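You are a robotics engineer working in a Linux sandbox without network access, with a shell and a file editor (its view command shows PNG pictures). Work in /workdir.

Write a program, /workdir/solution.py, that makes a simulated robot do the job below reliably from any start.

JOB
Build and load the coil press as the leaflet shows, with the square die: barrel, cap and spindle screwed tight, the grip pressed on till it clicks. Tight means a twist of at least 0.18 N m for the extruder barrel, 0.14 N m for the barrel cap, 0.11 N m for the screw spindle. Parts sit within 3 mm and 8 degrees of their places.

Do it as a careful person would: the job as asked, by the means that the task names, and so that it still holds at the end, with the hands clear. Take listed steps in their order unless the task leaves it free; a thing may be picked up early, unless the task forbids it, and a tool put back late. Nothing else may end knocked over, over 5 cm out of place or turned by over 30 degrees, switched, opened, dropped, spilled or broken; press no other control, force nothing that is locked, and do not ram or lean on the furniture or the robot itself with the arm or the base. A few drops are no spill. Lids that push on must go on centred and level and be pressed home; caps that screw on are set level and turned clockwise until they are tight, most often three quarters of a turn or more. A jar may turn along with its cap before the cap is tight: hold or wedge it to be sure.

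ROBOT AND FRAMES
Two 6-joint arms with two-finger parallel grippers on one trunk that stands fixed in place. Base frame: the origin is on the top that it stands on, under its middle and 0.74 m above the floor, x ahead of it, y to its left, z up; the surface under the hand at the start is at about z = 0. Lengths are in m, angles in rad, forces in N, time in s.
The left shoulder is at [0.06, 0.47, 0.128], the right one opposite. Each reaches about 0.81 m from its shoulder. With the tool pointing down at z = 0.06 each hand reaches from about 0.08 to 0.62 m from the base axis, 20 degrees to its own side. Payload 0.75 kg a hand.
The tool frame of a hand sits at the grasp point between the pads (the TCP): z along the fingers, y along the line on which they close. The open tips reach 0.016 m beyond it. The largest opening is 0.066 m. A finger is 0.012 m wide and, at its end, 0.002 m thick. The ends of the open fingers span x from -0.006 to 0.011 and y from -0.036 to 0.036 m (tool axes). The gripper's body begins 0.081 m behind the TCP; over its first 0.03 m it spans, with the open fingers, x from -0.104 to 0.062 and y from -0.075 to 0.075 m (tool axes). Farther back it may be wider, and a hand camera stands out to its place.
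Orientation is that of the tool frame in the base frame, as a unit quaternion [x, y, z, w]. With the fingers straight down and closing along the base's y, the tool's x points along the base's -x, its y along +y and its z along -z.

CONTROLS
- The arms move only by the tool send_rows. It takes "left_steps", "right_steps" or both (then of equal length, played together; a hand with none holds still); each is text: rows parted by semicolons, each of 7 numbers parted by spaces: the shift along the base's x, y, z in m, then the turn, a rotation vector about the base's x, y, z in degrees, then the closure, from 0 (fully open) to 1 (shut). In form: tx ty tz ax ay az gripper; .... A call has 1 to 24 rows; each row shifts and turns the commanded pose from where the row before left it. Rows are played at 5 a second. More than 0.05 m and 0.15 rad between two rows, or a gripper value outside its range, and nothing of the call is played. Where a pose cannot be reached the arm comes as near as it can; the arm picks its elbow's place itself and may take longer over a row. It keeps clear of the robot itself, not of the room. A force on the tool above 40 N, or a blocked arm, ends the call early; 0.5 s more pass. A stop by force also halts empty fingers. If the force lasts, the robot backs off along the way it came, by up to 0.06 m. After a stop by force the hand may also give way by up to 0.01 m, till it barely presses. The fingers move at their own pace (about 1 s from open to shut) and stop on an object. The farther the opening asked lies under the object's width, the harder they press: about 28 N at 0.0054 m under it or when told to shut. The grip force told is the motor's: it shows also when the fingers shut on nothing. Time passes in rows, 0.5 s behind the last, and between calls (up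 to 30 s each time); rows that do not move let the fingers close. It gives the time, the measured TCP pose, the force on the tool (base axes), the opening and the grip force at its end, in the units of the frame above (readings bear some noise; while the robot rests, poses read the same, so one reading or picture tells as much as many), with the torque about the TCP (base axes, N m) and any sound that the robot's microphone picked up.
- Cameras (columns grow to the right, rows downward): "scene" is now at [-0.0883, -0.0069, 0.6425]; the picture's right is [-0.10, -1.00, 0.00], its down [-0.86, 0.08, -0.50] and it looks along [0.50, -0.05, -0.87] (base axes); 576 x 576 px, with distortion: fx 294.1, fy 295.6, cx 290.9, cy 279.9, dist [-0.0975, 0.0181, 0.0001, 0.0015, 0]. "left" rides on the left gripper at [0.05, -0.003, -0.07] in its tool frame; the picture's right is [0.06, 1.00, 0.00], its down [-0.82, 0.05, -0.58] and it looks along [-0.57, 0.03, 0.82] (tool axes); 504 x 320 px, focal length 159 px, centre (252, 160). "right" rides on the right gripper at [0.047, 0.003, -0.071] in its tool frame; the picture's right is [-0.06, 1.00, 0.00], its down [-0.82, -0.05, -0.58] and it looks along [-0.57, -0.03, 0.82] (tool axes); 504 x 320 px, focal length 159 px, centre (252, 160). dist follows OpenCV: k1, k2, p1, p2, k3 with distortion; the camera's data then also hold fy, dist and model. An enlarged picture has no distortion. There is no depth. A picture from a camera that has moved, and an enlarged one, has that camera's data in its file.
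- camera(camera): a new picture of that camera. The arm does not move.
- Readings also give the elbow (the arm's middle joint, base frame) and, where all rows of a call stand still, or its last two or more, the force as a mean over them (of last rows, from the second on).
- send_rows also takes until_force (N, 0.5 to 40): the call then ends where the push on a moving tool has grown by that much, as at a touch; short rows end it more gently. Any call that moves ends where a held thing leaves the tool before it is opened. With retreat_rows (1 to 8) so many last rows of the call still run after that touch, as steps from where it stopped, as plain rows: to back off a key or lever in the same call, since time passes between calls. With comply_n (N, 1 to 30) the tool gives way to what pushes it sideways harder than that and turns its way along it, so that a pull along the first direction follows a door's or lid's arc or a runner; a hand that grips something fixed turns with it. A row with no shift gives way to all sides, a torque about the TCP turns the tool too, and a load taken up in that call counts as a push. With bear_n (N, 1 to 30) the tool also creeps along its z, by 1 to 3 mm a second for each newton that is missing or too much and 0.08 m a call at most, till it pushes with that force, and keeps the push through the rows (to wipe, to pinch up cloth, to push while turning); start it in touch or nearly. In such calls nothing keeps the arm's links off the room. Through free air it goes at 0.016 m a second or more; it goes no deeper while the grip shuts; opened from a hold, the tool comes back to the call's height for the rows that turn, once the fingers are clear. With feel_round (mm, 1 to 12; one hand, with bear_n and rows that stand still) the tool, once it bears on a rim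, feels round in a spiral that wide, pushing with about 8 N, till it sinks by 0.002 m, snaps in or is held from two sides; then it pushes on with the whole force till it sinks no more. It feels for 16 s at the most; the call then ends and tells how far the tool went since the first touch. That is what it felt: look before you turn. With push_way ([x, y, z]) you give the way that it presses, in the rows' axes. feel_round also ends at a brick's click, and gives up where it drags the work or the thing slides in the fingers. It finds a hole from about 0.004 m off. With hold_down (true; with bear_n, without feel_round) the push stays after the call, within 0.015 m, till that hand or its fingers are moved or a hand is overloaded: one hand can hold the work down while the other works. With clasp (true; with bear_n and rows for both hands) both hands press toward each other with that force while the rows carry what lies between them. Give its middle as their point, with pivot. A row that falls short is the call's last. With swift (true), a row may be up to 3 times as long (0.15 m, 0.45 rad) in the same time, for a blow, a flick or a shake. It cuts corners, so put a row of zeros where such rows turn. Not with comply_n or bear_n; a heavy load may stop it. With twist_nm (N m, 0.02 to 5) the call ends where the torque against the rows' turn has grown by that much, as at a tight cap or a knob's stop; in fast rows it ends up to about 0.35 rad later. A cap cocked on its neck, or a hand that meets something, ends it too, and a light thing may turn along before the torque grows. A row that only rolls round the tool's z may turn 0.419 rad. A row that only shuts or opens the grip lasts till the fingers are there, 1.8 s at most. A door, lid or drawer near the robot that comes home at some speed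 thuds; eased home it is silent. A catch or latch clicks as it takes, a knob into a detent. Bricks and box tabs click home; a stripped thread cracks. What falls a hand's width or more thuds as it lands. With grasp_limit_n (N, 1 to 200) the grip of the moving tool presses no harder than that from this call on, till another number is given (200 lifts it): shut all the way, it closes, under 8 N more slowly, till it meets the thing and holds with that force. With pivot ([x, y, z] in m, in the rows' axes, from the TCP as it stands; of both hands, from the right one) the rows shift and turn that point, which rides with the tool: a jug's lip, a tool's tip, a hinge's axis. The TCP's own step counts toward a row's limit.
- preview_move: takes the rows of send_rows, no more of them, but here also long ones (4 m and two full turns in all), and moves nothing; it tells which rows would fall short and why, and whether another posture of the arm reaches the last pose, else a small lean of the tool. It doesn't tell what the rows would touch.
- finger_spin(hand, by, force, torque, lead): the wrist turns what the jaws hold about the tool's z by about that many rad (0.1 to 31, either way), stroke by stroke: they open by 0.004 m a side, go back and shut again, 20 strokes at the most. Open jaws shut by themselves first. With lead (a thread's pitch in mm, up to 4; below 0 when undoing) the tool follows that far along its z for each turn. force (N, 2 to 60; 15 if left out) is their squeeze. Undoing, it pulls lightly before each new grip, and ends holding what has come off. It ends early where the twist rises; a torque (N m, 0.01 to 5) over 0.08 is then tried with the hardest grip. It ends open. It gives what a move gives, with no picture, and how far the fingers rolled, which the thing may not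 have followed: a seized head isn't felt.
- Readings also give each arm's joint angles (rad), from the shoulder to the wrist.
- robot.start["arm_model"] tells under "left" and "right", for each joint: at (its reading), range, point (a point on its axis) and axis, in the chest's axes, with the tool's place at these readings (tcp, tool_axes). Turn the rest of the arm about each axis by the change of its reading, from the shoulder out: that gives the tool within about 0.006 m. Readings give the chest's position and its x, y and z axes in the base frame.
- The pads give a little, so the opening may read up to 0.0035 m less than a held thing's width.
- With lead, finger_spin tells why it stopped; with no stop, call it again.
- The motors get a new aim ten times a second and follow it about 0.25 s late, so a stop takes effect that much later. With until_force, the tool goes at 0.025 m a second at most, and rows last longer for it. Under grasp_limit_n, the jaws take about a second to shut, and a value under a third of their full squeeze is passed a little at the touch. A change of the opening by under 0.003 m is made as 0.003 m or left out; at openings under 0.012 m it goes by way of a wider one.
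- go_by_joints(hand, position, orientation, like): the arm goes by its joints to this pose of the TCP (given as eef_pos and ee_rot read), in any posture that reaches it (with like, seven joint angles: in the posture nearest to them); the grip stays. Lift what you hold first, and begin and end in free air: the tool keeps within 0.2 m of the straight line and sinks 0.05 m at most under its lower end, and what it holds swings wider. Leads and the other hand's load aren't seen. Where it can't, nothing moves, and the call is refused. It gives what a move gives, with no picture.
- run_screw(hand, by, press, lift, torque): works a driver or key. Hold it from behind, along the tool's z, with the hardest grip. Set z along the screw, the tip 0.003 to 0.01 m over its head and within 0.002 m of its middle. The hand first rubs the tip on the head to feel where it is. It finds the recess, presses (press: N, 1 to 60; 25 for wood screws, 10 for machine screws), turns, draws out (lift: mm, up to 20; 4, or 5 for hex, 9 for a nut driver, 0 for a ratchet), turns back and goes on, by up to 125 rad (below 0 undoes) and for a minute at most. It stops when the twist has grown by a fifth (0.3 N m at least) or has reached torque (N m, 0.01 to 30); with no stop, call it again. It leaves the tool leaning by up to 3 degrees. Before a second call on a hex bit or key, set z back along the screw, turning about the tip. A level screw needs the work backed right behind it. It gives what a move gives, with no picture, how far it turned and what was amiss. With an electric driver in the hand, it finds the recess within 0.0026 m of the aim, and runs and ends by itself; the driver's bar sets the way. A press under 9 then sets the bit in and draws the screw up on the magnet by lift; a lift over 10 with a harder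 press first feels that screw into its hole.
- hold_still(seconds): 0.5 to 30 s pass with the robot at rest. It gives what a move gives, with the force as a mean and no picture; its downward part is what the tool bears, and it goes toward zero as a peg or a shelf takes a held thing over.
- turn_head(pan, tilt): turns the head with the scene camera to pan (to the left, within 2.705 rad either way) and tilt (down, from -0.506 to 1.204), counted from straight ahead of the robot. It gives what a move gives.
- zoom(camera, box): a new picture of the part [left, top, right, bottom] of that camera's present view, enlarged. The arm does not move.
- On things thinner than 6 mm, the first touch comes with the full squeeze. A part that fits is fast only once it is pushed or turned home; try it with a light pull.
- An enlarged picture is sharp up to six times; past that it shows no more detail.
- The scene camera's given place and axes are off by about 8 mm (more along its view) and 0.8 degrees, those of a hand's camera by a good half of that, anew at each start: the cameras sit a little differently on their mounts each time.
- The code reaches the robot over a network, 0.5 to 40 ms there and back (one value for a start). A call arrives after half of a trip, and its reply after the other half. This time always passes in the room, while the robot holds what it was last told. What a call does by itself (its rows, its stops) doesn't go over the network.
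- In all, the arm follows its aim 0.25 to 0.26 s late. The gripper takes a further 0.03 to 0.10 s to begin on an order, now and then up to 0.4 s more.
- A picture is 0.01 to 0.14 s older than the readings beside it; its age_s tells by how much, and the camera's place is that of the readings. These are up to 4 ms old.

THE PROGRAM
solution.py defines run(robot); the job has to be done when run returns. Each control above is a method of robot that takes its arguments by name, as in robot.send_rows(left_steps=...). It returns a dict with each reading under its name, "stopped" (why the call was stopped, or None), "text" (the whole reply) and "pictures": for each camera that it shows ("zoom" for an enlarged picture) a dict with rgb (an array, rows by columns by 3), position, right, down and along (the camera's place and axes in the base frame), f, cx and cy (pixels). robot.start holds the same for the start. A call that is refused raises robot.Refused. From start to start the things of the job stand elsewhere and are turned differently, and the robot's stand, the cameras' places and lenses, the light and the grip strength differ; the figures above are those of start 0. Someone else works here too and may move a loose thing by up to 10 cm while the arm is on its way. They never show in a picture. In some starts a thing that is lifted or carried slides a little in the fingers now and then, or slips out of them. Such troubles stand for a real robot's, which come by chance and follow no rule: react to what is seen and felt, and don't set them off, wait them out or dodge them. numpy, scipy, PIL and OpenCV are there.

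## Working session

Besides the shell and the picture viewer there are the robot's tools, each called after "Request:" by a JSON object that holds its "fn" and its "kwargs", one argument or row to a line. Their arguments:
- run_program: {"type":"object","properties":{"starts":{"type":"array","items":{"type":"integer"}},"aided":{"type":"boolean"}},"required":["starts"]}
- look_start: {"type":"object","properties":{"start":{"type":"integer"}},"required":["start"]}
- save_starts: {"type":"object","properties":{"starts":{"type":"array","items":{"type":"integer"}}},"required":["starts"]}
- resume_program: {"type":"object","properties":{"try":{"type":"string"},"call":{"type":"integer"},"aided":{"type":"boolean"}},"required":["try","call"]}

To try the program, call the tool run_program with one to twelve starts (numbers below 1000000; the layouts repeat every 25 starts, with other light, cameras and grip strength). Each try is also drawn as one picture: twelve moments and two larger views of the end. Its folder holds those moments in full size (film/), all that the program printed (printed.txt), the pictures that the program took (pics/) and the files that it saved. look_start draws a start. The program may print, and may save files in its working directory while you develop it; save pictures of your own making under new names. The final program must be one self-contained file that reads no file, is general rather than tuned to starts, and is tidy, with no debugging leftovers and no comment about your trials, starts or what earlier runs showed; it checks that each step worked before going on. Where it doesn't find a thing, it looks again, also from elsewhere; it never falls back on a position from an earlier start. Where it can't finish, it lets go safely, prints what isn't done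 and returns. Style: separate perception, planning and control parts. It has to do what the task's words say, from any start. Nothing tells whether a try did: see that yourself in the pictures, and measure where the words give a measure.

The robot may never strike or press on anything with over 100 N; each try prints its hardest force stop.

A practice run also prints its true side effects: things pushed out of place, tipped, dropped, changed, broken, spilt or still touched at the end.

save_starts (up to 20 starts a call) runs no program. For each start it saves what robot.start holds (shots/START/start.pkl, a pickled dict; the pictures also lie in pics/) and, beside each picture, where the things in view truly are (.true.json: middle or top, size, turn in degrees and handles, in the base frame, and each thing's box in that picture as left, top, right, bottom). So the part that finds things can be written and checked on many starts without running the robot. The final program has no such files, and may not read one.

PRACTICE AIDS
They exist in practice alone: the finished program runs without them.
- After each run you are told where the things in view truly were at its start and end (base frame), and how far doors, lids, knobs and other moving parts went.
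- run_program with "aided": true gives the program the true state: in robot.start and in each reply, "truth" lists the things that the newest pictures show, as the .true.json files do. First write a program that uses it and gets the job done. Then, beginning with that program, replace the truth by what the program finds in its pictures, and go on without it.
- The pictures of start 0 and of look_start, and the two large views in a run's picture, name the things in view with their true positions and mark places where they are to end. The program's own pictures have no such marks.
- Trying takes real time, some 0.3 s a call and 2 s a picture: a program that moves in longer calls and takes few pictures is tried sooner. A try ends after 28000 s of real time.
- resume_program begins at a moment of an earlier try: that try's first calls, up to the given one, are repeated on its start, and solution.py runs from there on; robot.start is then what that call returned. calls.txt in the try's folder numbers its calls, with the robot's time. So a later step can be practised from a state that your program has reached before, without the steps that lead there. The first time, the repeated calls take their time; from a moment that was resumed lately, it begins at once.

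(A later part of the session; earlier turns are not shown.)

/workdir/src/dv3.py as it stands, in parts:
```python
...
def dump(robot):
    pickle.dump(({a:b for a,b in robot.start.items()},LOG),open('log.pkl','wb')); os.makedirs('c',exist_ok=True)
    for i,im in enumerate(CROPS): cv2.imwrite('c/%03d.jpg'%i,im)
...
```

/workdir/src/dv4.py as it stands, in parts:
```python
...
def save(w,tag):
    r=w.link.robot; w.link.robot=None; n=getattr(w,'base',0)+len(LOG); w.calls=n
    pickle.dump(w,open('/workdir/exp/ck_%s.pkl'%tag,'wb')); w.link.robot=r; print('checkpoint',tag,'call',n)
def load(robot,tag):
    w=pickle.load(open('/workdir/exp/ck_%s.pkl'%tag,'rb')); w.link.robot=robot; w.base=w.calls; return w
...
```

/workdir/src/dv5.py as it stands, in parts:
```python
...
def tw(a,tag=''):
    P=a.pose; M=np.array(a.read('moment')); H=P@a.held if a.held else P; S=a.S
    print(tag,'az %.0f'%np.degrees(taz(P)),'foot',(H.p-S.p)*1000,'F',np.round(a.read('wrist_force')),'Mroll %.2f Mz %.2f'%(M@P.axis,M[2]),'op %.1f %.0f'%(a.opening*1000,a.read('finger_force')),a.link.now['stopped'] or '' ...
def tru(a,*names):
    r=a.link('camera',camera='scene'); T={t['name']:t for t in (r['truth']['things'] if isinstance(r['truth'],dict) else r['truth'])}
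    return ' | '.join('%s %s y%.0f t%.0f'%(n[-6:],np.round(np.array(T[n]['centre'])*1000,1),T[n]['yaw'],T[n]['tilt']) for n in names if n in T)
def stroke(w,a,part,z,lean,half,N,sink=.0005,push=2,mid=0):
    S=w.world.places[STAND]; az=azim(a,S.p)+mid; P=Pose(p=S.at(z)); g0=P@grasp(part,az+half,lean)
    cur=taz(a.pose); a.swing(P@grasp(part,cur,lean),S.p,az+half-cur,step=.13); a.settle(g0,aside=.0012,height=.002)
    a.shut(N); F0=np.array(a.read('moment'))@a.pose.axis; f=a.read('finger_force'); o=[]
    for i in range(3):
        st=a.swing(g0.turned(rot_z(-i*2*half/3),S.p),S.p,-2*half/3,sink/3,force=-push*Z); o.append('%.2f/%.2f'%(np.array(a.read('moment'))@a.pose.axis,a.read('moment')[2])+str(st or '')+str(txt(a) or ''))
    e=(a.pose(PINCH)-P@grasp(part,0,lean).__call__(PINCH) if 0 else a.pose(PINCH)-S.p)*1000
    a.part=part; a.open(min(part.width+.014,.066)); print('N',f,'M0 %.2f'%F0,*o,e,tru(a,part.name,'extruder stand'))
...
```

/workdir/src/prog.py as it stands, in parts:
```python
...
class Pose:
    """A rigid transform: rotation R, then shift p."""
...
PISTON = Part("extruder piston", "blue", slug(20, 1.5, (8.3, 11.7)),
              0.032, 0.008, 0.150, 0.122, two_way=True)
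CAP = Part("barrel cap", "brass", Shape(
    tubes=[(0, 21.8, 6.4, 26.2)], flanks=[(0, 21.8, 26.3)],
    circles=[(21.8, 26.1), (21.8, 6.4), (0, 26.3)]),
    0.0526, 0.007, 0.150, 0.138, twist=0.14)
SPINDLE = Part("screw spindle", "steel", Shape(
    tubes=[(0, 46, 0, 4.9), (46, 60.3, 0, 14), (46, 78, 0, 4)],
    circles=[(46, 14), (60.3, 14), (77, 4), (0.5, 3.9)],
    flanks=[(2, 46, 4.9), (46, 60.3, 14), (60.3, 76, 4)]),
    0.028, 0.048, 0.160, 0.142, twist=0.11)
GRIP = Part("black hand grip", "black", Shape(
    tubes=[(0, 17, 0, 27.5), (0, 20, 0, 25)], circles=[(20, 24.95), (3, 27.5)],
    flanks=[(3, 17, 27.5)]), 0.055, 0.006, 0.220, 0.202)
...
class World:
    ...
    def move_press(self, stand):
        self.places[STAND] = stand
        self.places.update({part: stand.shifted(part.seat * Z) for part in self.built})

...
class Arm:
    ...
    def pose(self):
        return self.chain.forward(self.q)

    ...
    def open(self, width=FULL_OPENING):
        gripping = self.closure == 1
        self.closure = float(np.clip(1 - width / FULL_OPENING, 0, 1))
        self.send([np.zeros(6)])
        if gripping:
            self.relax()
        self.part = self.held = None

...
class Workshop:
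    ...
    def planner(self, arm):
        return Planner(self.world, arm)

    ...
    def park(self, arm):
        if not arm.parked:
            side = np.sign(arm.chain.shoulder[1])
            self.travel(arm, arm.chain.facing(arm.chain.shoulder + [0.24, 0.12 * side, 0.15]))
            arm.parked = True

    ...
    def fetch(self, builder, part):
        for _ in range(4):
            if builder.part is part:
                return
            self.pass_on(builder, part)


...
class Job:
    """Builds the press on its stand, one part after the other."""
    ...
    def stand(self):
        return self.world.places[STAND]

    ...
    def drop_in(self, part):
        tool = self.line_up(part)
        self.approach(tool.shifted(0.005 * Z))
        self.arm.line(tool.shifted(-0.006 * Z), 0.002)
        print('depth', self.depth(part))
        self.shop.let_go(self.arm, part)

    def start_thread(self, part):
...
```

```bash
cd /workdir && cat src/dv.py src/dv3.py src/dv4.py src/dv5.py solution.py build.py cr.py; ls exp
```

```text
"""Practice helpers."""
import pickle,glob,json,time,sys,os
from prog import *
np.set_printoptions(precision=2, suppress=True, linewidth=200)
def draw(v,shape,pose,im=None,k=1.5,col=(0,255,0)):
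    if im is None: im=cv2.resize(v.rgb[:,:,::-1],None,fx=k,fy=k,interpolation=cv2.INTER_CUBIC)
    _,U,_=edges_in_picture(v,shape,pose,4)
    for u,s in zip(U,v.shows(U)):
        if np.abs(u).max()<5000: cv2.circle(im,tuple(int(x) for x in ((u+.5)*k-.5)*16),11,col if s else (255,0,255),-1,cv2.LINE_AA,4)
    return im
def crop(v,shape,pose,size=380,txt=''):
    u=v.project(pose(shape.hull)); c=(u.max(0)+u.min(0))/2; k=float(np.clip(size/(np.ptp(u,axis=0).max()*1.25),0.7,5))
    im=draw(v,shape,pose,k=k); im=cv2.getRectSubPix(im,(size,size),tuple(float(x) for x in np.clip(c*k,0,np.array(im.shape[1::-1])-1)))
    cv2.putText(im,txt,(3,13),0,0.42,(0,255,255),1,cv2.LINE_AA); return im
def mont(ims,nc,f='view/a.png'):
    ims=list(ims)
    while len(ims)%nc: ims.append(ims[0]*0)
    cv2.imwrite('/workdir/'+f,np.vstack([np.hstack(ims[i:i+nc]) for i in range(0,len(ims),nc)]))
def dims(views,poses,make,prm,free,colour=None):
    """Fit shape dimensions and poses together."""
    from scipy.optimize import least_squares
    prm=dict(prm); mk=lambda x:make(type('o',(),{**prm,**dict(zip(free,x))})); x=np.array([prm[k] for k in free],float); K=len(x)
    for sig in (4,3,3,2,2,1.5,1.5,1.2,1.2):
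        A=np.zeros((K+6*len(views),)*2); b=np.zeros(len(A)); sh=mk(x)
        for i,(v,P) in enumerate(zip(views,poses)):
            W,u,n=edges_in_picture(v,sh,P,3); d,w=v.nearest_edges(u,n,sig); w=w*v.shows(u)/(1+(d/(.5*sig))**2)
            z=(W-v.pose.p)@v.pose.R; G=np.c_[n,-(n*z[:,:2]).sum(1)/z[:,2]]*v.f/z[:,2:]@v.pose.R.T
            L=P.inv(W); r=np.hypot(L[:,0],L[:,1]); J=np.zeros((len(W),len(A)))
            for j in range(K):
                s2=mk(x+np.eye(K)[j]); dL=np.zeros_like(L)
                for (z0,r0),(z1,r1) in zip(sh.circles,s2.circles):
                    m=(abs(L[:,2]-z0)<1e-6)&(abs(r-r0)<1e-6); dL[m]=np.c_[L[m,:2]*(r1/r0-1),np.full(m.sum(),z1-z0)]
                for (z0,z1,r0),(_,_,r1) in zip(sh.flanks,s2.flanks):
                    m=(L[:,2]>z0+1e-6)&(L[:,2]<z1-1e-6)&(abs(r-r0)<1e-6); dL[m,:2]=L[m,:2]*(r1/r0-1)
                J[:,j]=(G*(dL@P.R.T)).sum(1)
            J[:,K+6*i:K+6*i+6]=np.c_[G,np.cross(W-P.p,G)]; A+=J.T@(J*w[:,None]); b+=J.T@(w*d)
        s=np.linalg.solve(A+np.diag([3.]*K+([1e4]*3+[1e2]*3)*len(views)),b); x=x+s[:K]
        poses=[Pose(rot(s[K+6*i+3:K+6*i+6])@P.R,P.p+s[K+6*i:K+6*i+3]) for i,P in enumerate(poses)]
    return {k:round(float(a),2) for k,a in zip(free,x)},mk(x),poses
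"""Practice wrappers round prog."""
from dv import *
import prog
from dv2 import truth
LOG=[]; CROPS=[]
_call=Link.__call__
def call(s,control,**k):
    r=_call(s,control,**k); LOG.append((control,k,{a:b for a,b in r.items() if a not in('pictures','truth')})); return r
Link.__call__=call
_locate=prog.locate; NAMES={id(p.shape):p.name for p in vars(prog).values() if isinstance(p,Part)}
def locate2(view,shape,colour,*a,**k):
    s=_locate(view,shape,colour,*a,**k)
    im=draw(view,shape,s.pose,k=320/view.rgb.shape[0]); im=cv2.copyMakeBorder(im,0,0,0,504-im.shape[1],0)
    cv2.putText(im,'%d #%d %s e%.2f c%.2f s%.2f'%(len(CROPS),len(LOG),NAMES.get(id(shape),''),s.edges,s.colour,s.shown),(3,13),0,0.45,(0,255,255),1,cv2.LINE_AA); CROPS.append(im); return s
prog.locate=locate2
def dump(robot):
    pickle.dump(({a:b for a,b in robot.start.items()},LOG),open('log.pkl','wb')); os.makedirs('c',exist_ok=True)
    for i,im in enumerate(CROPS): cv2.imwrite('c/%03d.jpg'%i,im)
LEAF=LEAFLET
def from_truth(w,T):
    def flat(n,z=None):
        t=T[n]; return Pose(rot_z(np.radians(t['yaw'])),[*t['centre'][:2],t['foot_top_z'][0] if z is None else z])
    w.world.places[STAND]=flat('extruder stand'); B=w.world.places[BOARD]=flat('coil press ware board'); w.world.places[BLOCK]=B@Pose(p=[.275,.072,.012])
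    w.world.places[LEAF]=flat('coil press leaflet'); w.world.places[MAST]=Pose(p=[0,0,0])
    for p in ORDER:
        t=T[p.name]; w.world.places[p]=Pose(rot_z(np.radians(t['yaw'])),np.array(t['centre'])-Z*p.height/2)
def start(robot,mounts=None):
    w=Workshop(robot)
    for a in w.arms: a.mount,e=find_mount(View(a.lens,a.mount),a.opening)
    from_truth(w,truth(robot.start)); return w
def show(a,tag=''):
    P=a.pose; print(tag,a.hand[0],'t',a.link.now['t'],P.p*1000,np.degrees(P.axis[:2]),'F',a.read('wrist_force'),'M',a.read('moment'),'op',a.opening,a.read('finger_force'),a.link.now['stopped'] or '')
def guesses(c,part,lying,yaw=0):
    h=part.height
    if lying: return [Pose(turn_onto(Z,heading(a)+Z*e),c-unit(heading(a)+Z*e)*h/2) for a in around(24) for e in (-.12,.12)]
    return [Pose(turn_onto(Z,a)@rot_z(yaw),c-unit(a)*h/2) for a in [Z]+[Z+.45*heading(a) for a in around(8)]]
def axial(pose,z,R0):
    R=turn_onto(R0[:,2],-pose.axis)@R0
    return Pose(R,pose.at(z)-R@PINCH)
def pick_axial(w,a,part,roll=0,flat=True):
    p=w.world.places[part]; c=p.at(part.height/2); w.go(a,w.planner(a).viewpoints(c)[0]); a.open()
    p=w.sight(a,part,guesses(c,part,False,p.yaw),.025).pose
    if flat: p=Pose(rot_z(p.yaw),p.at(part.height)-Z*part.height)
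    G=axial(p,part.hold,a.chain.facing(c,0,roll).R); U=G.shifted(-G.axis*(part.height-part.hold+.012)); w.go(a,U); a.settle(U,.002)
    p=w.sight(a,part,[p],.006,tilt_sd=.01 if flat else .2).pose; G=axial(p,part.hold,G.R); a.settle(G,.0008); print(part.name,'off',G.inv(a.pose(PINCH))*1000-PINCH*1000,p.p*1000)
    a.shut(part.squeeze); show(a,'shut'); a.held=a.pose.inv@p; a.part=part; del w.world.places[part]
    a.line(a.pose.shifted(Z*.04)); inhand(w,a)
def inhand(w,a):
    s=w.sight(a,a.part,[a.pose@a.held],.004); h2=a.pose.inv@s.pose; print('held',a.held.p*1000,a.held.axis,h2.p*1000,h2.axis,a.opening,round(s.edges,2)); a.held=h2
def align(a,goal,keep_yaw=False,R0=None):
    part=(a.pose if R0 is None else Pose(R0))@a.held
    R=goal.R@part.R.T if keep_yaw else turn_onto(part.axis,goal.axis)
    return Pose(R@part.R,goal.p)@a.held.inv
def peek(w,a,rim,target=STAND,back=.04):
    S=w.world.places[STAND]; G=align(a,S@Pose(p=[0,0,rim+.02]),R0=a.chain.facing(S.p).R); G=G.shifted(-G.R[:,0]*back); w.go(a,G)
    Pp=w.world.places[target]; s=w.sight(a,target,[Pp],.008,tilt_sd=.005); print('peek',(s.pose.p-Pp.p)*1000,s.pose.axis,round(s.edges,2))
    top=target.height; return Pose(S.R,s.pose.at(top)-Z*((Pp.p-S.p)[2]+top))
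def lower(w,a,S,rim,to,yaw=False):
    if yaw: S=S@Pose(rot_z(round(((a.pose@a.held).yaw-S.yaw)/(np.pi/2))*np.pi/2))
    G=align(a,S@Pose(p=[0,0,rim]),yaw); a.settle(G.shifted(Z*.018),.002); a.settle(G.shifted(Z*.004),.0005,a.held.p); print('off',(a.pose(a.held.p)-G(a.held.p))*1000)
    G2=G.shifted(Z*(to-rim)); a.line(G2,.002); show(a,'down'); print('off',(a.pose(a.held.p)-G2(a.held.p))*1000)
def leave(w,a,S,up=.03):
    part=a.part; p=a.pose@a.held; a.open(min(a.opening+.014,.066)); a.line(a.pose.shifted(Z*up)); a.open()
    s=w.sight(a,part,[Pose(p.R,S.at(part.seat))],.006); r=S.inv@s.pose; print('rel',r.p*1000,r.axis,np.degrees(r.yaw).round(1),round(s.edges,2)); w.world.places[part]=s.pose
"""Mechanics experiments with a leaning tool."""
from dv3 import *
import dv3, copyreg
ALL={p.name:p for m in (prog,dv3) for p in vars(m).values() if isinstance(p,Part)}
def getpart(n): return ALL[{'board':'ware board','block':'wooden block','mast':'camera mast'}.get(n,n)]
copyreg.pickle(Part,lambda p:(getpart,(p.name,)))
def save(w,tag):
    r=w.link.robot; w.link.robot=None; n=getattr(w,'base',0)+len(LOG); w.calls=n
    pickle.dump(w,open('/workdir/exp/ck_%s.pkl'%tag,'wb')); w.link.robot=r; print('checkpoint',tag,'call',n)
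def load(robot,tag):
    w=pickle.load(open('/workdir/exp/ck_%s.pkl'%tag,'rb')); w.link.robot=robot; w.base=w.calls; return w
def gpose(part,pose,lean,az,hold=None):
    h=(part.hold if hold is None else hold)+.005*abs(np.sin(lean))+.004*np.cos(lean)
    return pose@Pose(rot_z(az)@rot_y(np.pi-lean),h*Z)@Pose(p=-PINCH)
def azim(a,p): d=p-a.chain.shoulder; return np.arctan2(d[1],d[0])
def off(a,G,pt=PINCH,tag='off'): print(tag,(a.pose(pt)-G(pt))*1000,np.degrees(rotvec(a.pose.R@G.R.T)),'n',len(LOG))
def snap(a,pts,m=.01):
    v=a.look(pts,m); im=cv2.copyMakeBorder(v.rgb[:,:,::-1].copy(),0,0,0,0,0); cv2.putText(im,'%d #%d'%(len(CROPS),len(LOG)),(3,13),0,0.45,(0,255,255),1,cv2.LINE_AA); CROPS.append(im)
def find(w,a,part,lying=False):
    p=w.world.places[part]; c=p.at(part.height/2); w.go(a,w.planner(a).viewpoints(c,(.085,.13))[0]); a.open()
    s=w.sight(a,part,guesses(c,part,lying,p.yaw),.025); w.world.places[part]=s.pose; print(part.name,s.pose.p*1000,s.pose.axis,round(s.edges,2)); return s.pose
def grab(w,a,part,G,sq=None,lift=.04):
    p=w.world.places[part]; U=G.shifted(-G.axis*.04); w.go(a,U); a.line(G.shifted(-G.axis*.003)); a.settle(G,aside=.0012,height=.0012); off(a,G)
    a.open(.0548) if part is RING else a.shut(sq or part.squeeze)
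    show(a,'shut'); a.held=a.pose.inv@p; a.part=part; del w.world.places[part]
    a.line(a.pose.shifted(Z*lift)); show(a,'up'); inhand(w,a)
def over(a,S,z,az):
    """Tool pose that holds the part upright with its foot z over the stand's foot, heading az."""
    R=turn_onto(a.held.axis,Z); R=rot_z(az-np.arctan2(R[1,2],R[0,2]))@R
    return Pose(R,S.at(z)-R@a.held.p)
def look_at(w,a,target=STAND):
    S=w.world.places[STAND]; Pp=w.world.places[target]; s=w.sight(a,target,[Pp],.008,tilt_sd=.005); top=target.height
    S2=Pose(S.R,s.pose.at(top)-Z*((Pp.p-S.p)[2]+top)); print('peek',(S2.p-S.p)*1000,round(s.edges,2)); return S2
def put(w,a,S,rim,to,az,push=3):
    G=over(a,S,rim+.003,az); w.go(a,G.shifted(Z*.025)); inhand(w,a); G=over(a,S,rim+.003,az); a.line(G,.006); a.settle(G,a.held.p,.0006,.002); off(a,G,a.held.p)
    G=over(a,S,to,az); a.line(G,.002,force=0*Z); off(a,G,a.held.p,'down'); show(a); a.line(G,force=-push*Z); off(a,G,a.held.p,'push'); show(a); return G
def letgo(w,a,S):
    part=a.part; p=a.pose@a.held; a.open(min(a.opening+.014,.066)); a.line(a.pose.shifted(Z*.03-.01*a.pose.axis)); a.open()
    s=w.sight(a,part,[Pose(p.R,S.at(part.seat)),p],.006); r=S.inv@s.pose; print('rel',r.p*1000,r.axis,np.degrees(r.yaw).round(1),round(s.edges,2)); w.world.places[part]=s.pose
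def feel(a,n=8,r=4):
    rep=a.link('send_rows',**{a.hand+'_steps':';'.join(['0 0 0 0 0 0 %.3f'%a.closure]*2)},bear_n=n,feel_round=r,push_way=[0,0,-1]); a.relax()
    print([l for l in rep['text'].split('\n') if not l.startswith(('left','right','chest','head'))]); show(a,'felt')
"""Mechanics experiments with the carry planner."""
from dv4 import *
def attitudes(part,c,yaw=0):
    g=guesses(c,part,False,yaw) if part not in (BARREL,SPINDLE) else []
    return g+(guesses(c,part,True) if part not in (RING,DIE,CAP,GRIP) else [])
def find2(w,a,part,c=None):
    p=w.world.places[part]; c=part.middle(p) if c is None else np.array(c); w.go(a,w.planner(a).viewpoints(c,(.085,.13,.18))[0]); a.open()
    s=w.sight(a,part,attitudes(part,c,p.yaw),.03); w.world.places[part]=s.pose; print(part.name,s.pose.p*1000,s.pose.axis,round(s.edges,2)); return s.pose
def upright(a,p,yaws=None):
    def f(way):
        if yaws is not None: return [Pose(rot_z(y),p) for y in yaws]
        az=np.arctan2(-way.R[0,1],way.R[1,1])
        return [Pose(rot_z(azim(a,p)+s-az),p) for s in np.radians([0,20,-20,35,-35,50,-50,70,-70,180,150,-150])]
    return f
def pick(w,a,part,c):
    tool=c.source@c.grasp; a.open(approach_width(part)); w.go(a,tool.shifted(Z*HOVER))
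    p=w.sight(a,part,[c.source],.006).pose; m0=part.middle(c.source); m=part.middle(p); ax=Z if p.axis[2]>.995 else p.axis
    p=c.source.turned(turn_onto(c.source.axis,ax),m0).shifted(m-m0); print('refine',(m-m0)*1000,p.axis); G=p@c.grasp
    a.line(G.shifted(Z*.003)); a.settle(G,aside=.0012,height=.0012); off(a,G)
    a.shut(part.squeeze); show(a,'shut'); a.held=a.pose.inv@p; a.part=part; del w.world.places[part]
    a.line(a.pose.shifted(Z*HOVER)); inhand(w,a)
def target_shape(w,drawn):
    built=[STAND]+w.world.built; return stacked([(p.shape,p.seat) for p in drawn],[(p.shape,p.seat) for p in built if p not in drawn])
def aim(a,T):
    """tool pose holding the part upright at T.p with the tool heading as planned"""
    P=T@a.held.inv; return P
def peek2(w,a,G,drawn,top):
    S=w.world.places[STAND]; sh=target_shape(w,drawn); pl=w.planner(a); best=None; y=G.R[:,1]; f=np.cross(y,Z)
    for side,back,up in product((0,.03,-.03,.06,-.06),(0,.03,.06,-.03),(.02,.045)):
        t=G.shifted(side*y-back*f+up*Z)
        if a.chain.strain(t)==np.inf or pl.gap(a.chain.inverse(t))<.008: continue
        v=a.mask(a.outlook(t),t); W,u,_=edges_in_picture(v,sh,S,3); near=W[:,2]>S.p[2]+top-.005
        sc=v.shows(u).mean()+v.shows(u[near]).mean()-5*norm(t.p-G.p)
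        if not best or sc>best[0]: best=sc,t,(side,back,up)
    w.go(a,best[1]); s=w.sight(a,drawn[-1],[S],.008,sh,tilt_sd=.005); S2=Pose(S.R,s.pose.at(top)-Z*top); print('peek',best[2],(S2.p-S.p)*1000,round(s.edges,2),round(s.shown,2))
    w.world.places[STAND]=S2; return S2
def taz(t): return np.arctan2(-t.R[0,1],t.R[1,1])
def over2(a,S,z,az):
    R=turn_onto(a.held.axis,Z); R=rot_z(az-np.arctan2(-R[0,1],R[1,1]))@R
    return Pose(R,S.at(z)-R@a.held.p)
def check(w,a,part,zs,yaw=0,**k):
    S=w.world.places[STAND]; sh=stacked([(part.shape,0)],[(p.shape,p.seat-zs[0]) for p in [STAND]+w.world.built if p is not part])
    s=w.sight(a,part,[Pose(rot_z(yaw),S.at(z)) for z in zs],0,sh,**k); r=S.inv@s.pose; print('rel',r.p*1000,r.axis,np.degrees(r.yaw).round(1),round(s.edges,2)); w.world.places[part]=s.pose; return s.pose
def txt(a): return [l for l in a.link.now['text'].split('\n') if not l.startswith(('left','right','chest','head','t:'))]
def tw(a,tag=''):
    P=a.pose; M=np.array(a.read('moment')); H=P@a.held if a.held else P; S=a.S
    print(tag,'az %.0f'%np.degrees(taz(P)),'foot',(H.p-S.p)*1000,'F',np.round(a.read('wrist_force')),'Mroll %.2f Mz %.2f'%(M@P.axis,M[2]),'op %.1f %.0f'%(a.opening*1000,a.read('finger_force')),a.link.now['stopped'] or '',txt(a) if txt(a) else '')
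def tru(a,*names):
    r=a.link('camera',camera='scene'); T={t['name']:t for t in (r['truth']['things'] if isinstance(r['truth'],dict) else r['truth'])}
    return ' | '.join('%s %s y%.0f t%.0f'%(n[-6:],np.round(np.array(T[n]['centre'])*1000,1),T[n]['yaw'],T[n]['tilt']) for n in names if n in T)
def stroke(w,a,part,z,lean,half,N,sink=.0005,push=2,mid=0):
    S=w.world.places[STAND]; az=azim(a,S.p)+mid; P=Pose(p=S.at(z)); g0=P@grasp(part,az+half,lean)
    cur=taz(a.pose); a.swing(P@grasp(part,cur,lean),S.p,az+half-cur,step=.13); a.settle(g0,aside=.0012,height=.002)
    a.shut(N); F0=np.array(a.read('moment'))@a.pose.axis; f=a.read('finger_force'); o=[]
    for i in range(3):
        st=a.swing(g0.turned(rot_z(-i*2*half/3),S.p),S.p,-2*half/3,sink/3,force=-push*Z); o.append('%.2f/%.2f'%(np.array(a.read('moment'))@a.pose.axis,a.read('moment')[2])+str(st or '')+str(txt(a) or ''))
    e=(a.pose(PINCH)-P@grasp(part,0,lean).__call__(PINCH) if 0 else a.pose(PINCH)-S.p)*1000
    a.part=part; a.open(min(part.width+.014,.066)); print('N',f,'M0 %.2f'%F0,*o,e,tru(a,part.name,'extruder stand'))
def loadview(f):
    j=json.load(open(f[:-4]+'.json')); j=dict(j); j['rgb']=cv2.imread(f)[:,:,::-1].copy(); return View(j)
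def trace(cls,name,f):
    o=getattr(cls,name)
    def g(s,*a,**k):
        t=time.time(); r=o(s,*a,**k); f(s,r,time.time()-t,*a,**k); return r
    setattr(cls,name,g)
def pp(P): return '%s%s'%(np.round(P.p*1000,1),np.round(P.axis,2))
trace(Workshop,'sight',lambda s,r,t,arm,part,*a,**k: print(' c%d #%d'%(len(CROPS)-1,len(LOG)),arm.hand[0],part.name[-8:],pp(r.pose),'e%.2f c%.2f s%.2f'%(r.edges,r.colour,r.shown)))
trace(Workshop,'pick',lambda s,r,t,arm,part,c: print('pick',arm.hand[0],part.name,'cost %.1f lean %.0f tool'%(c.cost,np.degrees(np.arcsin(-c.grasp.R[2,0]))),np.round((c.source@c.grasp).axis,2),'held',pp(arm.held),'op',arm.opening,'->',pp(c.target)))
_f=prog.ferrying
def ferry2(*a):
    t=time.time(); r=_f(*a); print('ferry',a[2].hand,'%.1f s cost %.1f'%(time.time()-t,r.cost)); return r
prog.ferrying=ferry2
import sys; sys.path.insert(0,'/workdir/src')
from dv5 import *
def run(robot):
    w=Workshop(robot); v=w.view_table((-.02,-.6),(.8,.6)); pickle.dump(v,open('table.pkl','wb'))
import glob,sys
src=''.join(open(f).read() for f in sorted(glob.glob('/workdir/src/p[0-9]_*.py')))
open('/workdir/src/prog.py','w').write(src)
if len(sys.argv)>1: open('/workdir/solution.py','w').write(src)
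import sys,glob,cv2,numpy as np
d=sorted(glob.glob('/workdir/runs/%s'%(sys.argv[1] if '_' in sys.argv[1] else '%03d_*'%int(sys.argv[1]))))[0]
F=sorted(glob.glob(d+'/c/*.jpg')); idx=[]
for a in sys.argv[2:]:
    idx+=list(range(len(F)))[slice(*[int(x) if x else None for x in a.split(':')])] if ':' in a else [int(a)]
ims=[cv2.imread(F[i]) for i in idx]; nc=3 if len(ims)<=9 else 4
if nc==4: ims=[cv2.resize(i,None,fx=.75,fy=.75,interpolation=cv2.INTER_AREA) for i in ims]
ims+=[ims[0]*0]*(-len(ims)%nc); cv2.imwrite('/workdir/view/a.png',np.vstack([np.hstack(ims[j:j+nc]) for j in range(0,len(ims),nc)])); print(len(F))
a1.py
a2.py
a3.py
a4.py
a5.py
a6.py
a7.py
a8.py
a9.py
b1.py
c1.py
ck_barrel1.pkl
ck_barrel2.pkl
ck_barrel3.pkl
ck_barreldown.pkl
ck_barrelheld.pkl
ck_cal0.pkl
ck_calL.pkl
ck_clay.pkl
ck_die0.pkl
ck_dieheld.pkl
ck_ring0.pkl
ck_ringheld.pkl
ck_white.pkl
d1.py
d2.py
d3.py
d4.pkl
d4.py
d5.py
e1.py
f1.py
mount8.pkl
stand.pkl
```

```bash
cd /workdir && python build.py && cat > solution.py <<'E'
import sys; sys.path.insert(0,'/workdir/src')
from dv5 import *
def run(robot):
  try:
    w=load(robot,'white'); L,a=w.arms; job=Job(w,a)
    print([p.name for p in w.world.built], {p.name:np.round(v.p,3) for p,v in w.world.places.items()})
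    w.world.places[PISTON]=Pose(p=(.521,.162,.012))
    w.fetch(a,PISTON); job.drop_in(PISTON); w.world.built.append(PISTON); w.world.move_press(job.stand)
    print(tru(a,PISTON.name,'extruder stand',CAP.name,GRIP.name,SPINDLE.name))
    save(w,'piston')
    w.fetch(a,CAP); save(w,'capheld')
    job.start_thread(CAP); a.S=job.stand; tw(a); 
    print(tru(a,CAP.name,'extruder stand'))
    save(w,'capon')
  finally: dump(robot)
E
python - <<'E'
import json
j=json.load(open('/workdir/shots/0/pics/000_scene.true.json')) if 0 else None
import glob
f=glob.glob('/workdir/shots/0/**/*scene*.true.json',recursive=True)[0]
for t in json.load(open(f))['things']:
    if t['name'] in('barrel cap','screw spindle','black hand grip','extruder piston'): print(t)
E
```

```text
{'name': 'extruder piston', 'centre': [0.573, 0.119, 0.022], 'size': [0.032, 0.032, 0.02], 'yaw': -99.0, 'tilt': 0, 'foot_top_z': [0.012, 0.032], 'box': [223, 190, 236, 202]}
{'name': 'barrel cap', 'centre': [0.395, -0.042, 0.023], 'size': [0.053, 0.053, 0.022], 'yaw': 157.0, 'tilt': 0, 'foot_top_z': [0.012, 0.034], 'box': [278, 229, 298, 249]}
{'name': 'screw spindle', 'centre': [0.446, 0.288, 0.012], 'size': [0.028, 0.028, 0.078], 'yaw': 10.0, 'tilt': 81, 'foot_top_z': [-0.01, 0.034], 'box': [159, 227, 179, 246]}
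{'name': 'black hand grip', 'centre': [0.549, 0.27, 0.021], 'size': [0.056, 0.056, 0.02], 'yaw': 152.0, 'tilt': 25, 'foot_top_z': [-0.004, 0.046], 'box': [169, 197, 189, 217]}
```

Request:
{"fn": "resume_program", "kwargs": {
  "try": "032_start0",
  "call": 504,
  "aided": true
}}

```text
start 0: the program crashed; ended at 821 s after 8 calls; force stops 0; side effects: none; picture: runs/034_start0/film.png
truly, at the start (base frame, m): extruder stand middle [0.53, -0.075, 0.046], turned 90.0 degrees; sealing ring middle [0.49, -0.345, 0.023], turned 90.0 degrees; square die middle [0.58, -0.295, 0.023], turned 90.0 degrees; terracotta clay plug middle [0.366, 0.052, 0.018], turned -136.0 degrees; white clay plug middle [0.351, 0.12, 0.016], turned 93.0 degrees; extruder piston middle [0.573, 0.119, 0.022], turned -99.0 degrees; extruder barrel middle [0.436, -0.255, 0.037], turned -52.0 degrees; barrel cap middle [0.395, -0.042, 0.023], turned 157.0 degrees; screw spindle middle [0.446, 0.288, 0.012], turned 10.0 degrees; black hand grip middle [0.549, 0.27, 0.021], turned 152.0 degrees; coil press leaflet middle [0.207, -0.02, 0.133], turned 91.0 degrees; coil press ware board middle [0.51, -0.075, 0.02], turned 90.0 degrees; strap die middle [0.58, -0.225, 0.023], turned 90.0 degrees; teal t-shirt middle [0.382, 0.415, 0.035], its own corners (two of the hem, then the upper outer ends) [[0.462, 0.409, 0.002], [0.383, 0.389, 0.001], [0.364, 0.513, 0.001], [0.442, 0.342, 0.003]], the middle of its top edge [0.289, 0.467, 0.002], 18% lying open; round die middle [0.58, -0.365, 0.023], turned 90.0 degrees; blue towel middle [0.323, -0.541, 0.019], its own corners [[0.266, -0.623, 0.001], [0.216, -0.476, 0.002], [0.312, -0.466, 0.029], [0.437, -0.581, 0.001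]], 25% lying open
truly, at the end (base frame, m): extruder stand middle [0.53, -0.075, 0.046], turned 90.0 degrees; sealing ring middle [0.529, -0.074, 0.064], turned 58.0 degrees; extruder piston middle [0.573, 0.119, 0.022], turned -99.0 degrees; extruder barrel middle [0.53, -0.075, 0.114], turned -10.0 degrees; barrel cap middle [0.395, -0.042, 0.023], turned 157.0 degrees; screw spindle middle [0.446, 0.288, 0.012], turned 10.0 degrees; black hand grip middle [0.549, 0.271, 0.02], turned 152.0 degrees; coil press ware board middle [0.51, -0.075, 0.02], turned 90.0 degrees; blue towel middle [0.323, -0.541, 0.019], its own corners [[0.266, -0.623, 0.001], [0.216, -0.476, 0.002], [0.312, -0.466, 0.029], [0.437, -0.581, 0.001]], 25% lying open; teal t-shirt middle [0.382, 0.415, 0.035], its own corners (two of the hem, then the upper outer ends) [[0.462, 0.409, 0.002], [0.383, 0.389, 0.001], [0.364, 0.513, 0.001], [0.442, 0.342, 0.003]], the middle of its top edge [0.289, 0.467, 0.002], 18% lying open; coil press leaflet middle [0.207, -0.02, 0.133], turned 91.0 degrees; strap die middle [0.58, -0.225, 0.023], turned 90.0 degrees; round die middle [0.58, -0.365, 0.023], turned 90.0 degrees
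['sealing ring', 'square die', 'extruder barrel', 'terracotta clay plug', 'white clay plug'] {'stand': array([ 0.53, -0.08,  0.01]), 'ware board': array([ 0.51, -0.07,  0.  ]), 'wooden block': array([0.44, 0.2 , 0.01]), 'leaflet': array([ 0.21, -0.02,  0.  ]), 'camera mast': array([0., 0., 0.]), 'extruder piston': array([0.57, 0.12, 0.01]), 'barrel cap': array([ 0.4 , -0.04,  0.01]), 'screw spindle': array([ 0.45,  0.29, -0.03]), 'black hand grip': array([0.55, 0.27, 0.01]), 'sealing ring': array([ 0.53, -0.08,  0.06]), 'square die': array([ 0.53, -0.08,  0.08]), 'extruder barrel': array([ 0.53, -0.08,  0.07]), 'terracotta clay plug': array([ 0.53, -0.08,  0.09]), 'white clay plug': array([ 0.53, -0.08,  0.11])}
 c0 #6 l r piston [535.3 136.6  41.1][ 0.5   0.86 -0.02] e0.19 c0.35 s1.00
 c1 #8 l r piston [556.2 143.3  42.2][ 0.   -0.21  0.98] e0.37 c0.90 s0.82
Traceback (most recent call last):
  File "solution.py", line 8, in run
    w.fetch(a,PISTON); job.drop_in(PISTON); w.world.built.append(PISTON); w.world.move_press(job.stand)
    ~~~~~~~^^^^^^^^^^
  File "/workdir/src/prog.py", line 1385, in fetch
    self.pass_on(builder, part)
    ~~~~~~~~~~~~^^^^^^^^^^^^^^^
  File "/workdir/src/prog.py", line 1370, in pass_on
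    self.find(arm, part)
    ~~~~~~~~~^^^^^^^^^^^
  File "/workdir/src/prog.py", line 1308, in find
    raise Trouble(f"the {part.name} is not where it was seen")
prog.Trouble: the extruder piston is not where it was seen
```

```bash
cd /workdir && cat >> src/dv5.py <<'E'
def tplace(w,part):
    r=w.link('camera',camera='scene'); T={t['name']:t for t in (r['truth']['things'] if isinstance(r['truth'],dict) else r['truth'])}
    w.world.places[part]=Pose(p=np.array(T[part.name]['centre'])-Z*part.height/2)
def tfetch(w,a,part):
    for i in range(3):
        try: return w.fetch(a,part)
        except Trouble as e:
            print('trouble',e); [w.park(b) for b in w.arms]; tplace(w,part)
E
cat > solution.py <<'E'
import sys; sys.path.insert(0,'/workdir/src')
from dv5 import *
def run(robot):
  try:
    w=load(robot,'white'); L,a=w.arms; job=Job(w,a)
    tfetch(w,a,PISTON); job.drop_in(PISTON); w.world.built.append(PISTON); w.world.move_press(job.stand)
    print(tru(a,PISTON.name,'extruder stand',CAP.name,GRIP.name,SPINDLE.name))
    save(w,'piston')
    tfetch(w,a,CAP); save(w,'capheld')
    job.start_thread(CAP); a.S=job.stand; tw(a); 
    print(tru(a,CAP.name,'extruder stand'))
    save(w,'capon')
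  finally: dump(robot)
E
```

```text
(no output)
```

Request:
{"fn": "resume_program", "kwargs": {
  "try": "032_start0",
  "call": 504,
  "aided": true
}}

```text
start 0: the program ran to its end; ended at 958 s after 87 calls; force stops 0; side effects: extruder cap is still touched; picture: runs/035_start0/film.png
truly, at the start (base frame, m): extruder stand middle [0.53, -0.075, 0.046], turned 90.0 degrees; sealing ring middle [0.49, -0.345, 0.023], turned 90.0 degrees; square die middle [0.58, -0.295, 0.023], turned 90.0 degrees; terracotta clay plug middle [0.366, 0.052, 0.018], turned -136.0 degrees; white clay plug middle [0.351, 0.12, 0.016], turned 93.0 degrees; extruder piston middle [0.573, 0.119, 0.022], turned -99.0 degrees; extruder barrel middle [0.436, -0.255, 0.037], turned -52.0 degrees; barrel cap middle [0.395, -0.042, 0.023], turned 157.0 degrees; screw spindle middle [0.446, 0.288, 0.012], turned 10.0 degrees; black hand grip middle [0.549, 0.27, 0.021], turned 152.0 degrees; coil press leaflet middle [0.207, -0.02, 0.133], turned 91.0 degrees; coil press ware board middle [0.51, -0.075, 0.02], turned 90.0 degrees; strap die middle [0.58, -0.225, 0.023], turned 90.0 degrees; teal t-shirt middle [0.382, 0.415, 0.035], its own corners (two of the hem, then the upper outer ends) [[0.462, 0.409, 0.002], [0.383, 0.389, 0.001], [0.364, 0.513, 0.001], [0.442, 0.342, 0.003]], the middle of its top edge [0.289, 0.467, 0.002], 18% lying open; round die middle [0.58, -0.365, 0.023], turned 90.0 degrees; blue towel middle [0.323, -0.541, 0.019], its own corners [[0.266, -0.623, 0.001], [0.216, -0.476, 0.002], [0.312, -0.466, 0.029], [0.437, -0.581, 0.001]], 25% lying open
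truly, at the end (base frame, m): extruder stand middle [0.53, -0.075, 0.046], turned 90.0 degrees; sealing ring middle [0.529, -0.074, 0.064], turned 58.0 degrees; extruder piston middle [0.531, -0.076, 0.144], turned -167.0 degrees; extruder barrel middle [0.53, -0.075, 0.114], turned -10.0 degrees; barrel cap middle [0.53, -0.075, 0.168], turned 61.0 degrees; screw spindle middle [0.446, 0.288, 0.012], turned 10.0 degrees; black hand grip middle [0.549, 0.271, 0.02], turned 152.0 degrees; coil press ware board middle [0.51, -0.075, 0.02], turned 90.0 degrees; strap die middle [0.58, -0.225, 0.023], turned 90.0 degrees; teal t-shirt middle [0.382, 0.415, 0.035], its own corners (two of the hem, then the upper outer ends) [[0.462, 0.409, 0.002], [0.383, 0.389, 0.001], [0.364, 0.513, 0.001], [0.442, 0.342, 0.003]], the middle of its top edge [0.289, 0.467, 0.002], 18% lying open; coil press leaflet middle [0.207, -0.02, 0.133], turned 91.0 degrees; round die middle [0.58, -0.365, 0.023], turned 90.0 degrees; folded teal t-shirt middle [0.545, 0.668, 0.031], turned 91.0 degrees; folded teal t-shirt middle [0.537, 0.663, 0.01], turned 89.0 degrees
 c0 #6 l r piston [556.5 154.5 -12. ][-0.26 -0.28  0.92] e0.24 c0.05 s1.00
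 c1 #9 l r piston [545.6 151.    8.4][-0.17  0.24  0.95] e0.29 c0.26 s0.95
trouble the extruder piston is not where it was seen
 c2 #16 l r piston [521.7 161.4  13.9][-0.    0.02  1.  ] e0.73 c0.99 s1.00
ferry left 0.4 s cost 1.0
 c3 #19 l r piston [521.9 162.1  13.5][-0.01  0.01  1.  ] e0.75 c1.00 s1.00
 c4 #27 l r piston [522.2 162.8  47.6][-0.01  0.02  1.  ] e0.80 c1.00 s0.76
pick l extruder piston cost 1.0 lean 15 tool [ 0.22 -0.13 -0.97] held [ 6.1 -0.1 25.1][-0.23  0.01 -0.97] op 0.0307 -> [400.  45.  12.][0. 0. 1.]
 c5 #29 l r piston [399.6  42.4  51.9][-0.01  0.02  1.  ] e0.80 c1.00 s0.76
 c6 #39 r r piston [400.9  40.8  13.4][0.   0.01 1.  ] e0.86 c1.00 s1.00
 c7 #42 r r piston [402.2  40.3  13.2][-0.    0.01  1.  ] e0.82 c1.00 s1.00
 c8 #47 r r piston [401.4  39.1  46. ][0.01 0.02 1.  ] e0.88 c1.00 s0.76
pick r extruder piston cost 0.7 lean 40 tool [-0.    0.64 -0.77] held [11.5 -0.1 22.9][-0.65 -0.   -0.76] op 0.0307 -> [528.2 -75.8 163.9][0. 0. 1.]
 c9 #49 r stand [527.1 -77.2  13.9][0. 0. 1.] e0.74 c1.00 s0.83
 c10 #51 r r piston [527.2 -77.8 190.1][-0.01 -0.01  1.  ] e0.85 c1.00 s0.76
depth 0.0008796706205898008
piston [529. -76. 165.] y-169 t20 |  stand [530. -75.  46.] y90 t0 | el cap [395. -42.  23.] y157 t0 | d grip [549. 271.  20.] y152 t24 | pindle [446. 288.  12.] y10 t81
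checkpoint piston call 563
 c11 #62 r rrel cap [393.9 -44.5  14.8][-0.    0.01  1.  ] e0.83 c1.00 s1.00
 c12 #65 r rrel cap [395.  -44.8  13.6][-0.    0.01  1.  ] e0.81 c1.00 s1.00
 c13 #70 r rrel cap [393.6 -45.5  41.6][0.01 0.03 1.  ] e0.89 c1.00 s0.81
pick r barrel cap cost 1.1 lean 48 tool [-0.19  0.72 -0.67] held [12.9 -0.1 20.7][-0.75  0.   -0.66] op 0.0522 -> [527.7 -76.5 163.9][0. 0. 1.]
checkpoint capheld call 574
 c14 #72 r stand [528.8 -76.3  14.7][0. 0. 1.] e0.69 c1.00 s0.88
 c15 #74 r rrel cap [527.8 -77.  184.1][-0.01 -0.    1.  ] e0.90 c1.00 s0.81
depth 0.0026258340852791384 None [17.8, 9.9, 6.4]
depth 0.005136727551507042 None [-10.4, -13.6, -1.1]
 az 16 foot [ -0.63   1.23 144.86] F [-10. -14.  -1.] Mroll 0.29 Mz 0.27 op 51.1 25  
el cap [530. -75. 168.] y61 t0 |  stand [530. -75.  46.] y90 t0
checkpoint capon call 591
```

```bash
cd /workdir && cat lg.py; python lg.py 35 right 48 60; python cr.py 35 8 9 10 11 14 15
```

```text
import sys,pickle,glob,numpy as np
from scipy.spatial.transform import Rotation
np.set_printoptions(precision=1, suppress=True, linewidth=220)
d=sorted(glob.glob('/workdir/runs/%03d_*'%int(sys.argv[1])))[0]; h=sys.argv[2]; a,b=int(sys.argv[3]),int(sys.argv[4])
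st,log=pickle.load(open(d+'/log.pkl','rb'))
for i,(n,k,r) in list(enumerate(log))[a:b]:
    if 'left_eef_pos' not in r: print(i,n); continue
    rows=k.get(h+'_steps'); s=''
    if rows: W=np.array([[float(x) for x in w.split()] for w in rows.split(';')]); s='%d %s g%.2f'%(len(W),W[:,:6].sum(0)*[1e3,1e3,1e3,1,1,1],W[-1,6])
    elif n=='send_rows': s='other'
    R=Rotation.from_quat(r[h+'_ee_rot']).as_matrix()
    print(i,n[:6],'t%.1f'%r['t'],s,{x:y for x,y in k.items() if 'steps' not in x and x!='hand'} or '','->',np.array(r[h+'_eef_pos'])*1e3,np.degrees(R[:2,2]),'F',np.round(r[h+'_wrist_force']).astype(int),'op %.1f %.0f'%(r[h+'_opening']*1e3,r[h+'_finger_force']),(r['stopped'] or '')[:90])
48 zoom
49 send_r t906.5 10 [ 69.7 -29.1 -15.4  -0.7   1.2  -0.5] g1.00  -> [522.9 -78.9 211.1] [29.6 23.3] F [-15 -14  -5] op 30.7 28 
50 zoom
51 send_r t908.5 5 [ -1.2  -0.2 -27.8  -1.1   1.1   0.4] g1.00  -> [524.5 -77.5 190.7] [29.1 23. ] F [1 0 4] op 30.7 28 
52 send_r t909.4 2 [-0.9  0.3 -1.2 -0.2  0.1  0.4] g1.00  -> [523.6 -77.1 187.2] [28.8 23.2] F [2 2 7] op 30.7 28 
53 send_r t910.3 2 [ 0.   0.   0.  -0.  -0.   0.1] g1.00  -> [523.6 -77.2 186.8] [28.8 23.2] F [2 1 5] op 30.7 28 
54 send_r t911.3 2 [ 1.4  1.2  7.5  0.3 -0.4  0. ] g1.00  -> [523.7 -76.7 189.4] [28.8 23. ] F [-16 -12  -6] op 30.7 28 
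55 send_r t913.2 7 [ -1.4  -2.1 -17.1  -0.    0.2  -0.5] g1.00  -> [524.6 -76.4 183.9] [29.4 23.4] F [10  8 14] op 30.7 28 
56 send_r t914.5 1 [0. 0. 0. 0. 0. 0.] g0.30  -> [524.2 -76.4 183.8] [29.3 23.3] F [-7 -4 -2] op 45.5 0 
57 send_r t916.1 5 [-6.  -6.1 67.4  1.6 -1.9 -0.3] g0.30  -> [519.7 -81.1 215.8] [28.8 22.7] F [ 1  1 -7] op 45.5 0 
58 camera
59 send_r t917.8 1 [0. 0. 0. 0. 0. 0.] g0.00  -> [519.8 -81.5 218.2] [28.9 22.9] F [ 8  7 -3] op 65.5 0 
16
```

View /workdir/view/a.png

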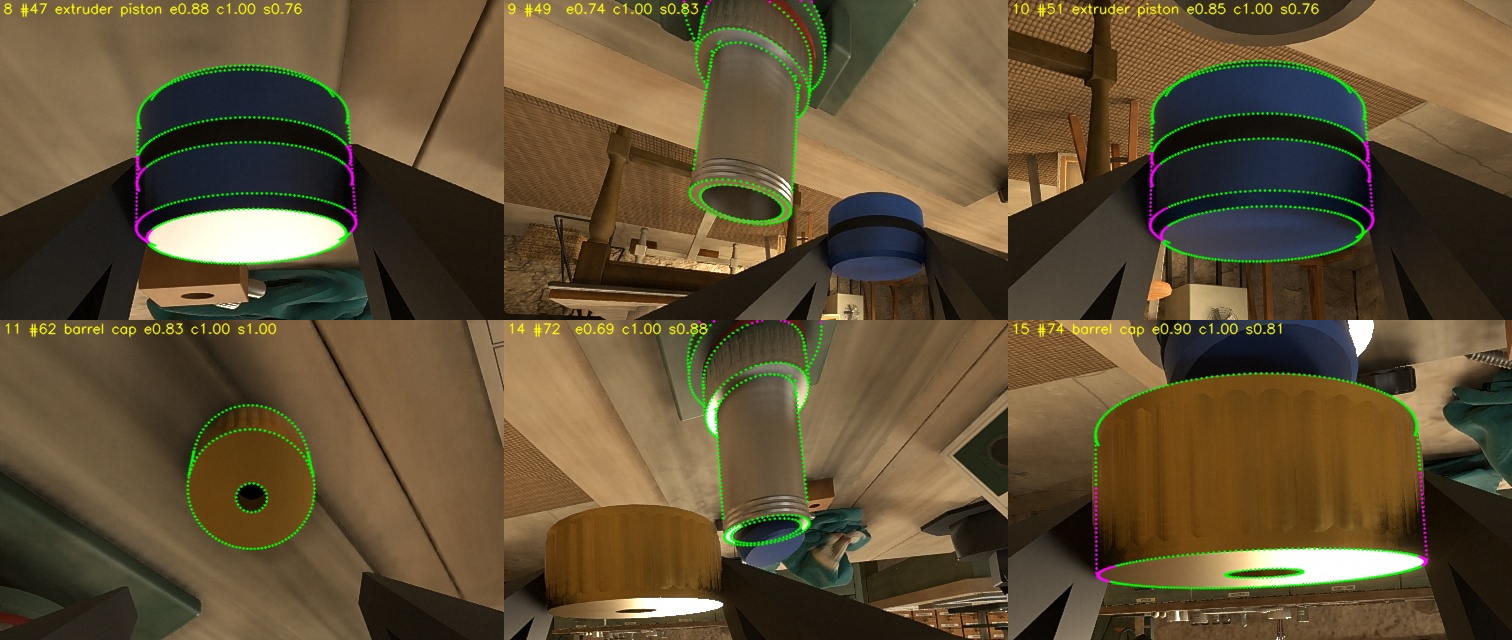

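```bash
cd /workdir
cat > solution.py <<'E'
import sys; sys.path.insert(0,'/workdir/src')
from dv5 import *
def run(robot):
  try:
    w=load(robot,'capon'); L,a=w.arms; job=Job(w,a); a.S=job.stand
    z=(a.pose@a.held).p[2]-job.stand.p[2]
    a.open(.066)
    lean,az,ang=w.planner(a).stroke(CAP,Pose(p=job.stand.at(z))); print(np.degrees([lean,az,ang]))
    for i in range(14):
        stroke(w,a,CAP,z,lean,ang/2,14,push=0)
        z-=.0005
    save(w,'cap1')
  finally: dump(robot)
E
```

```text
(no output)
```

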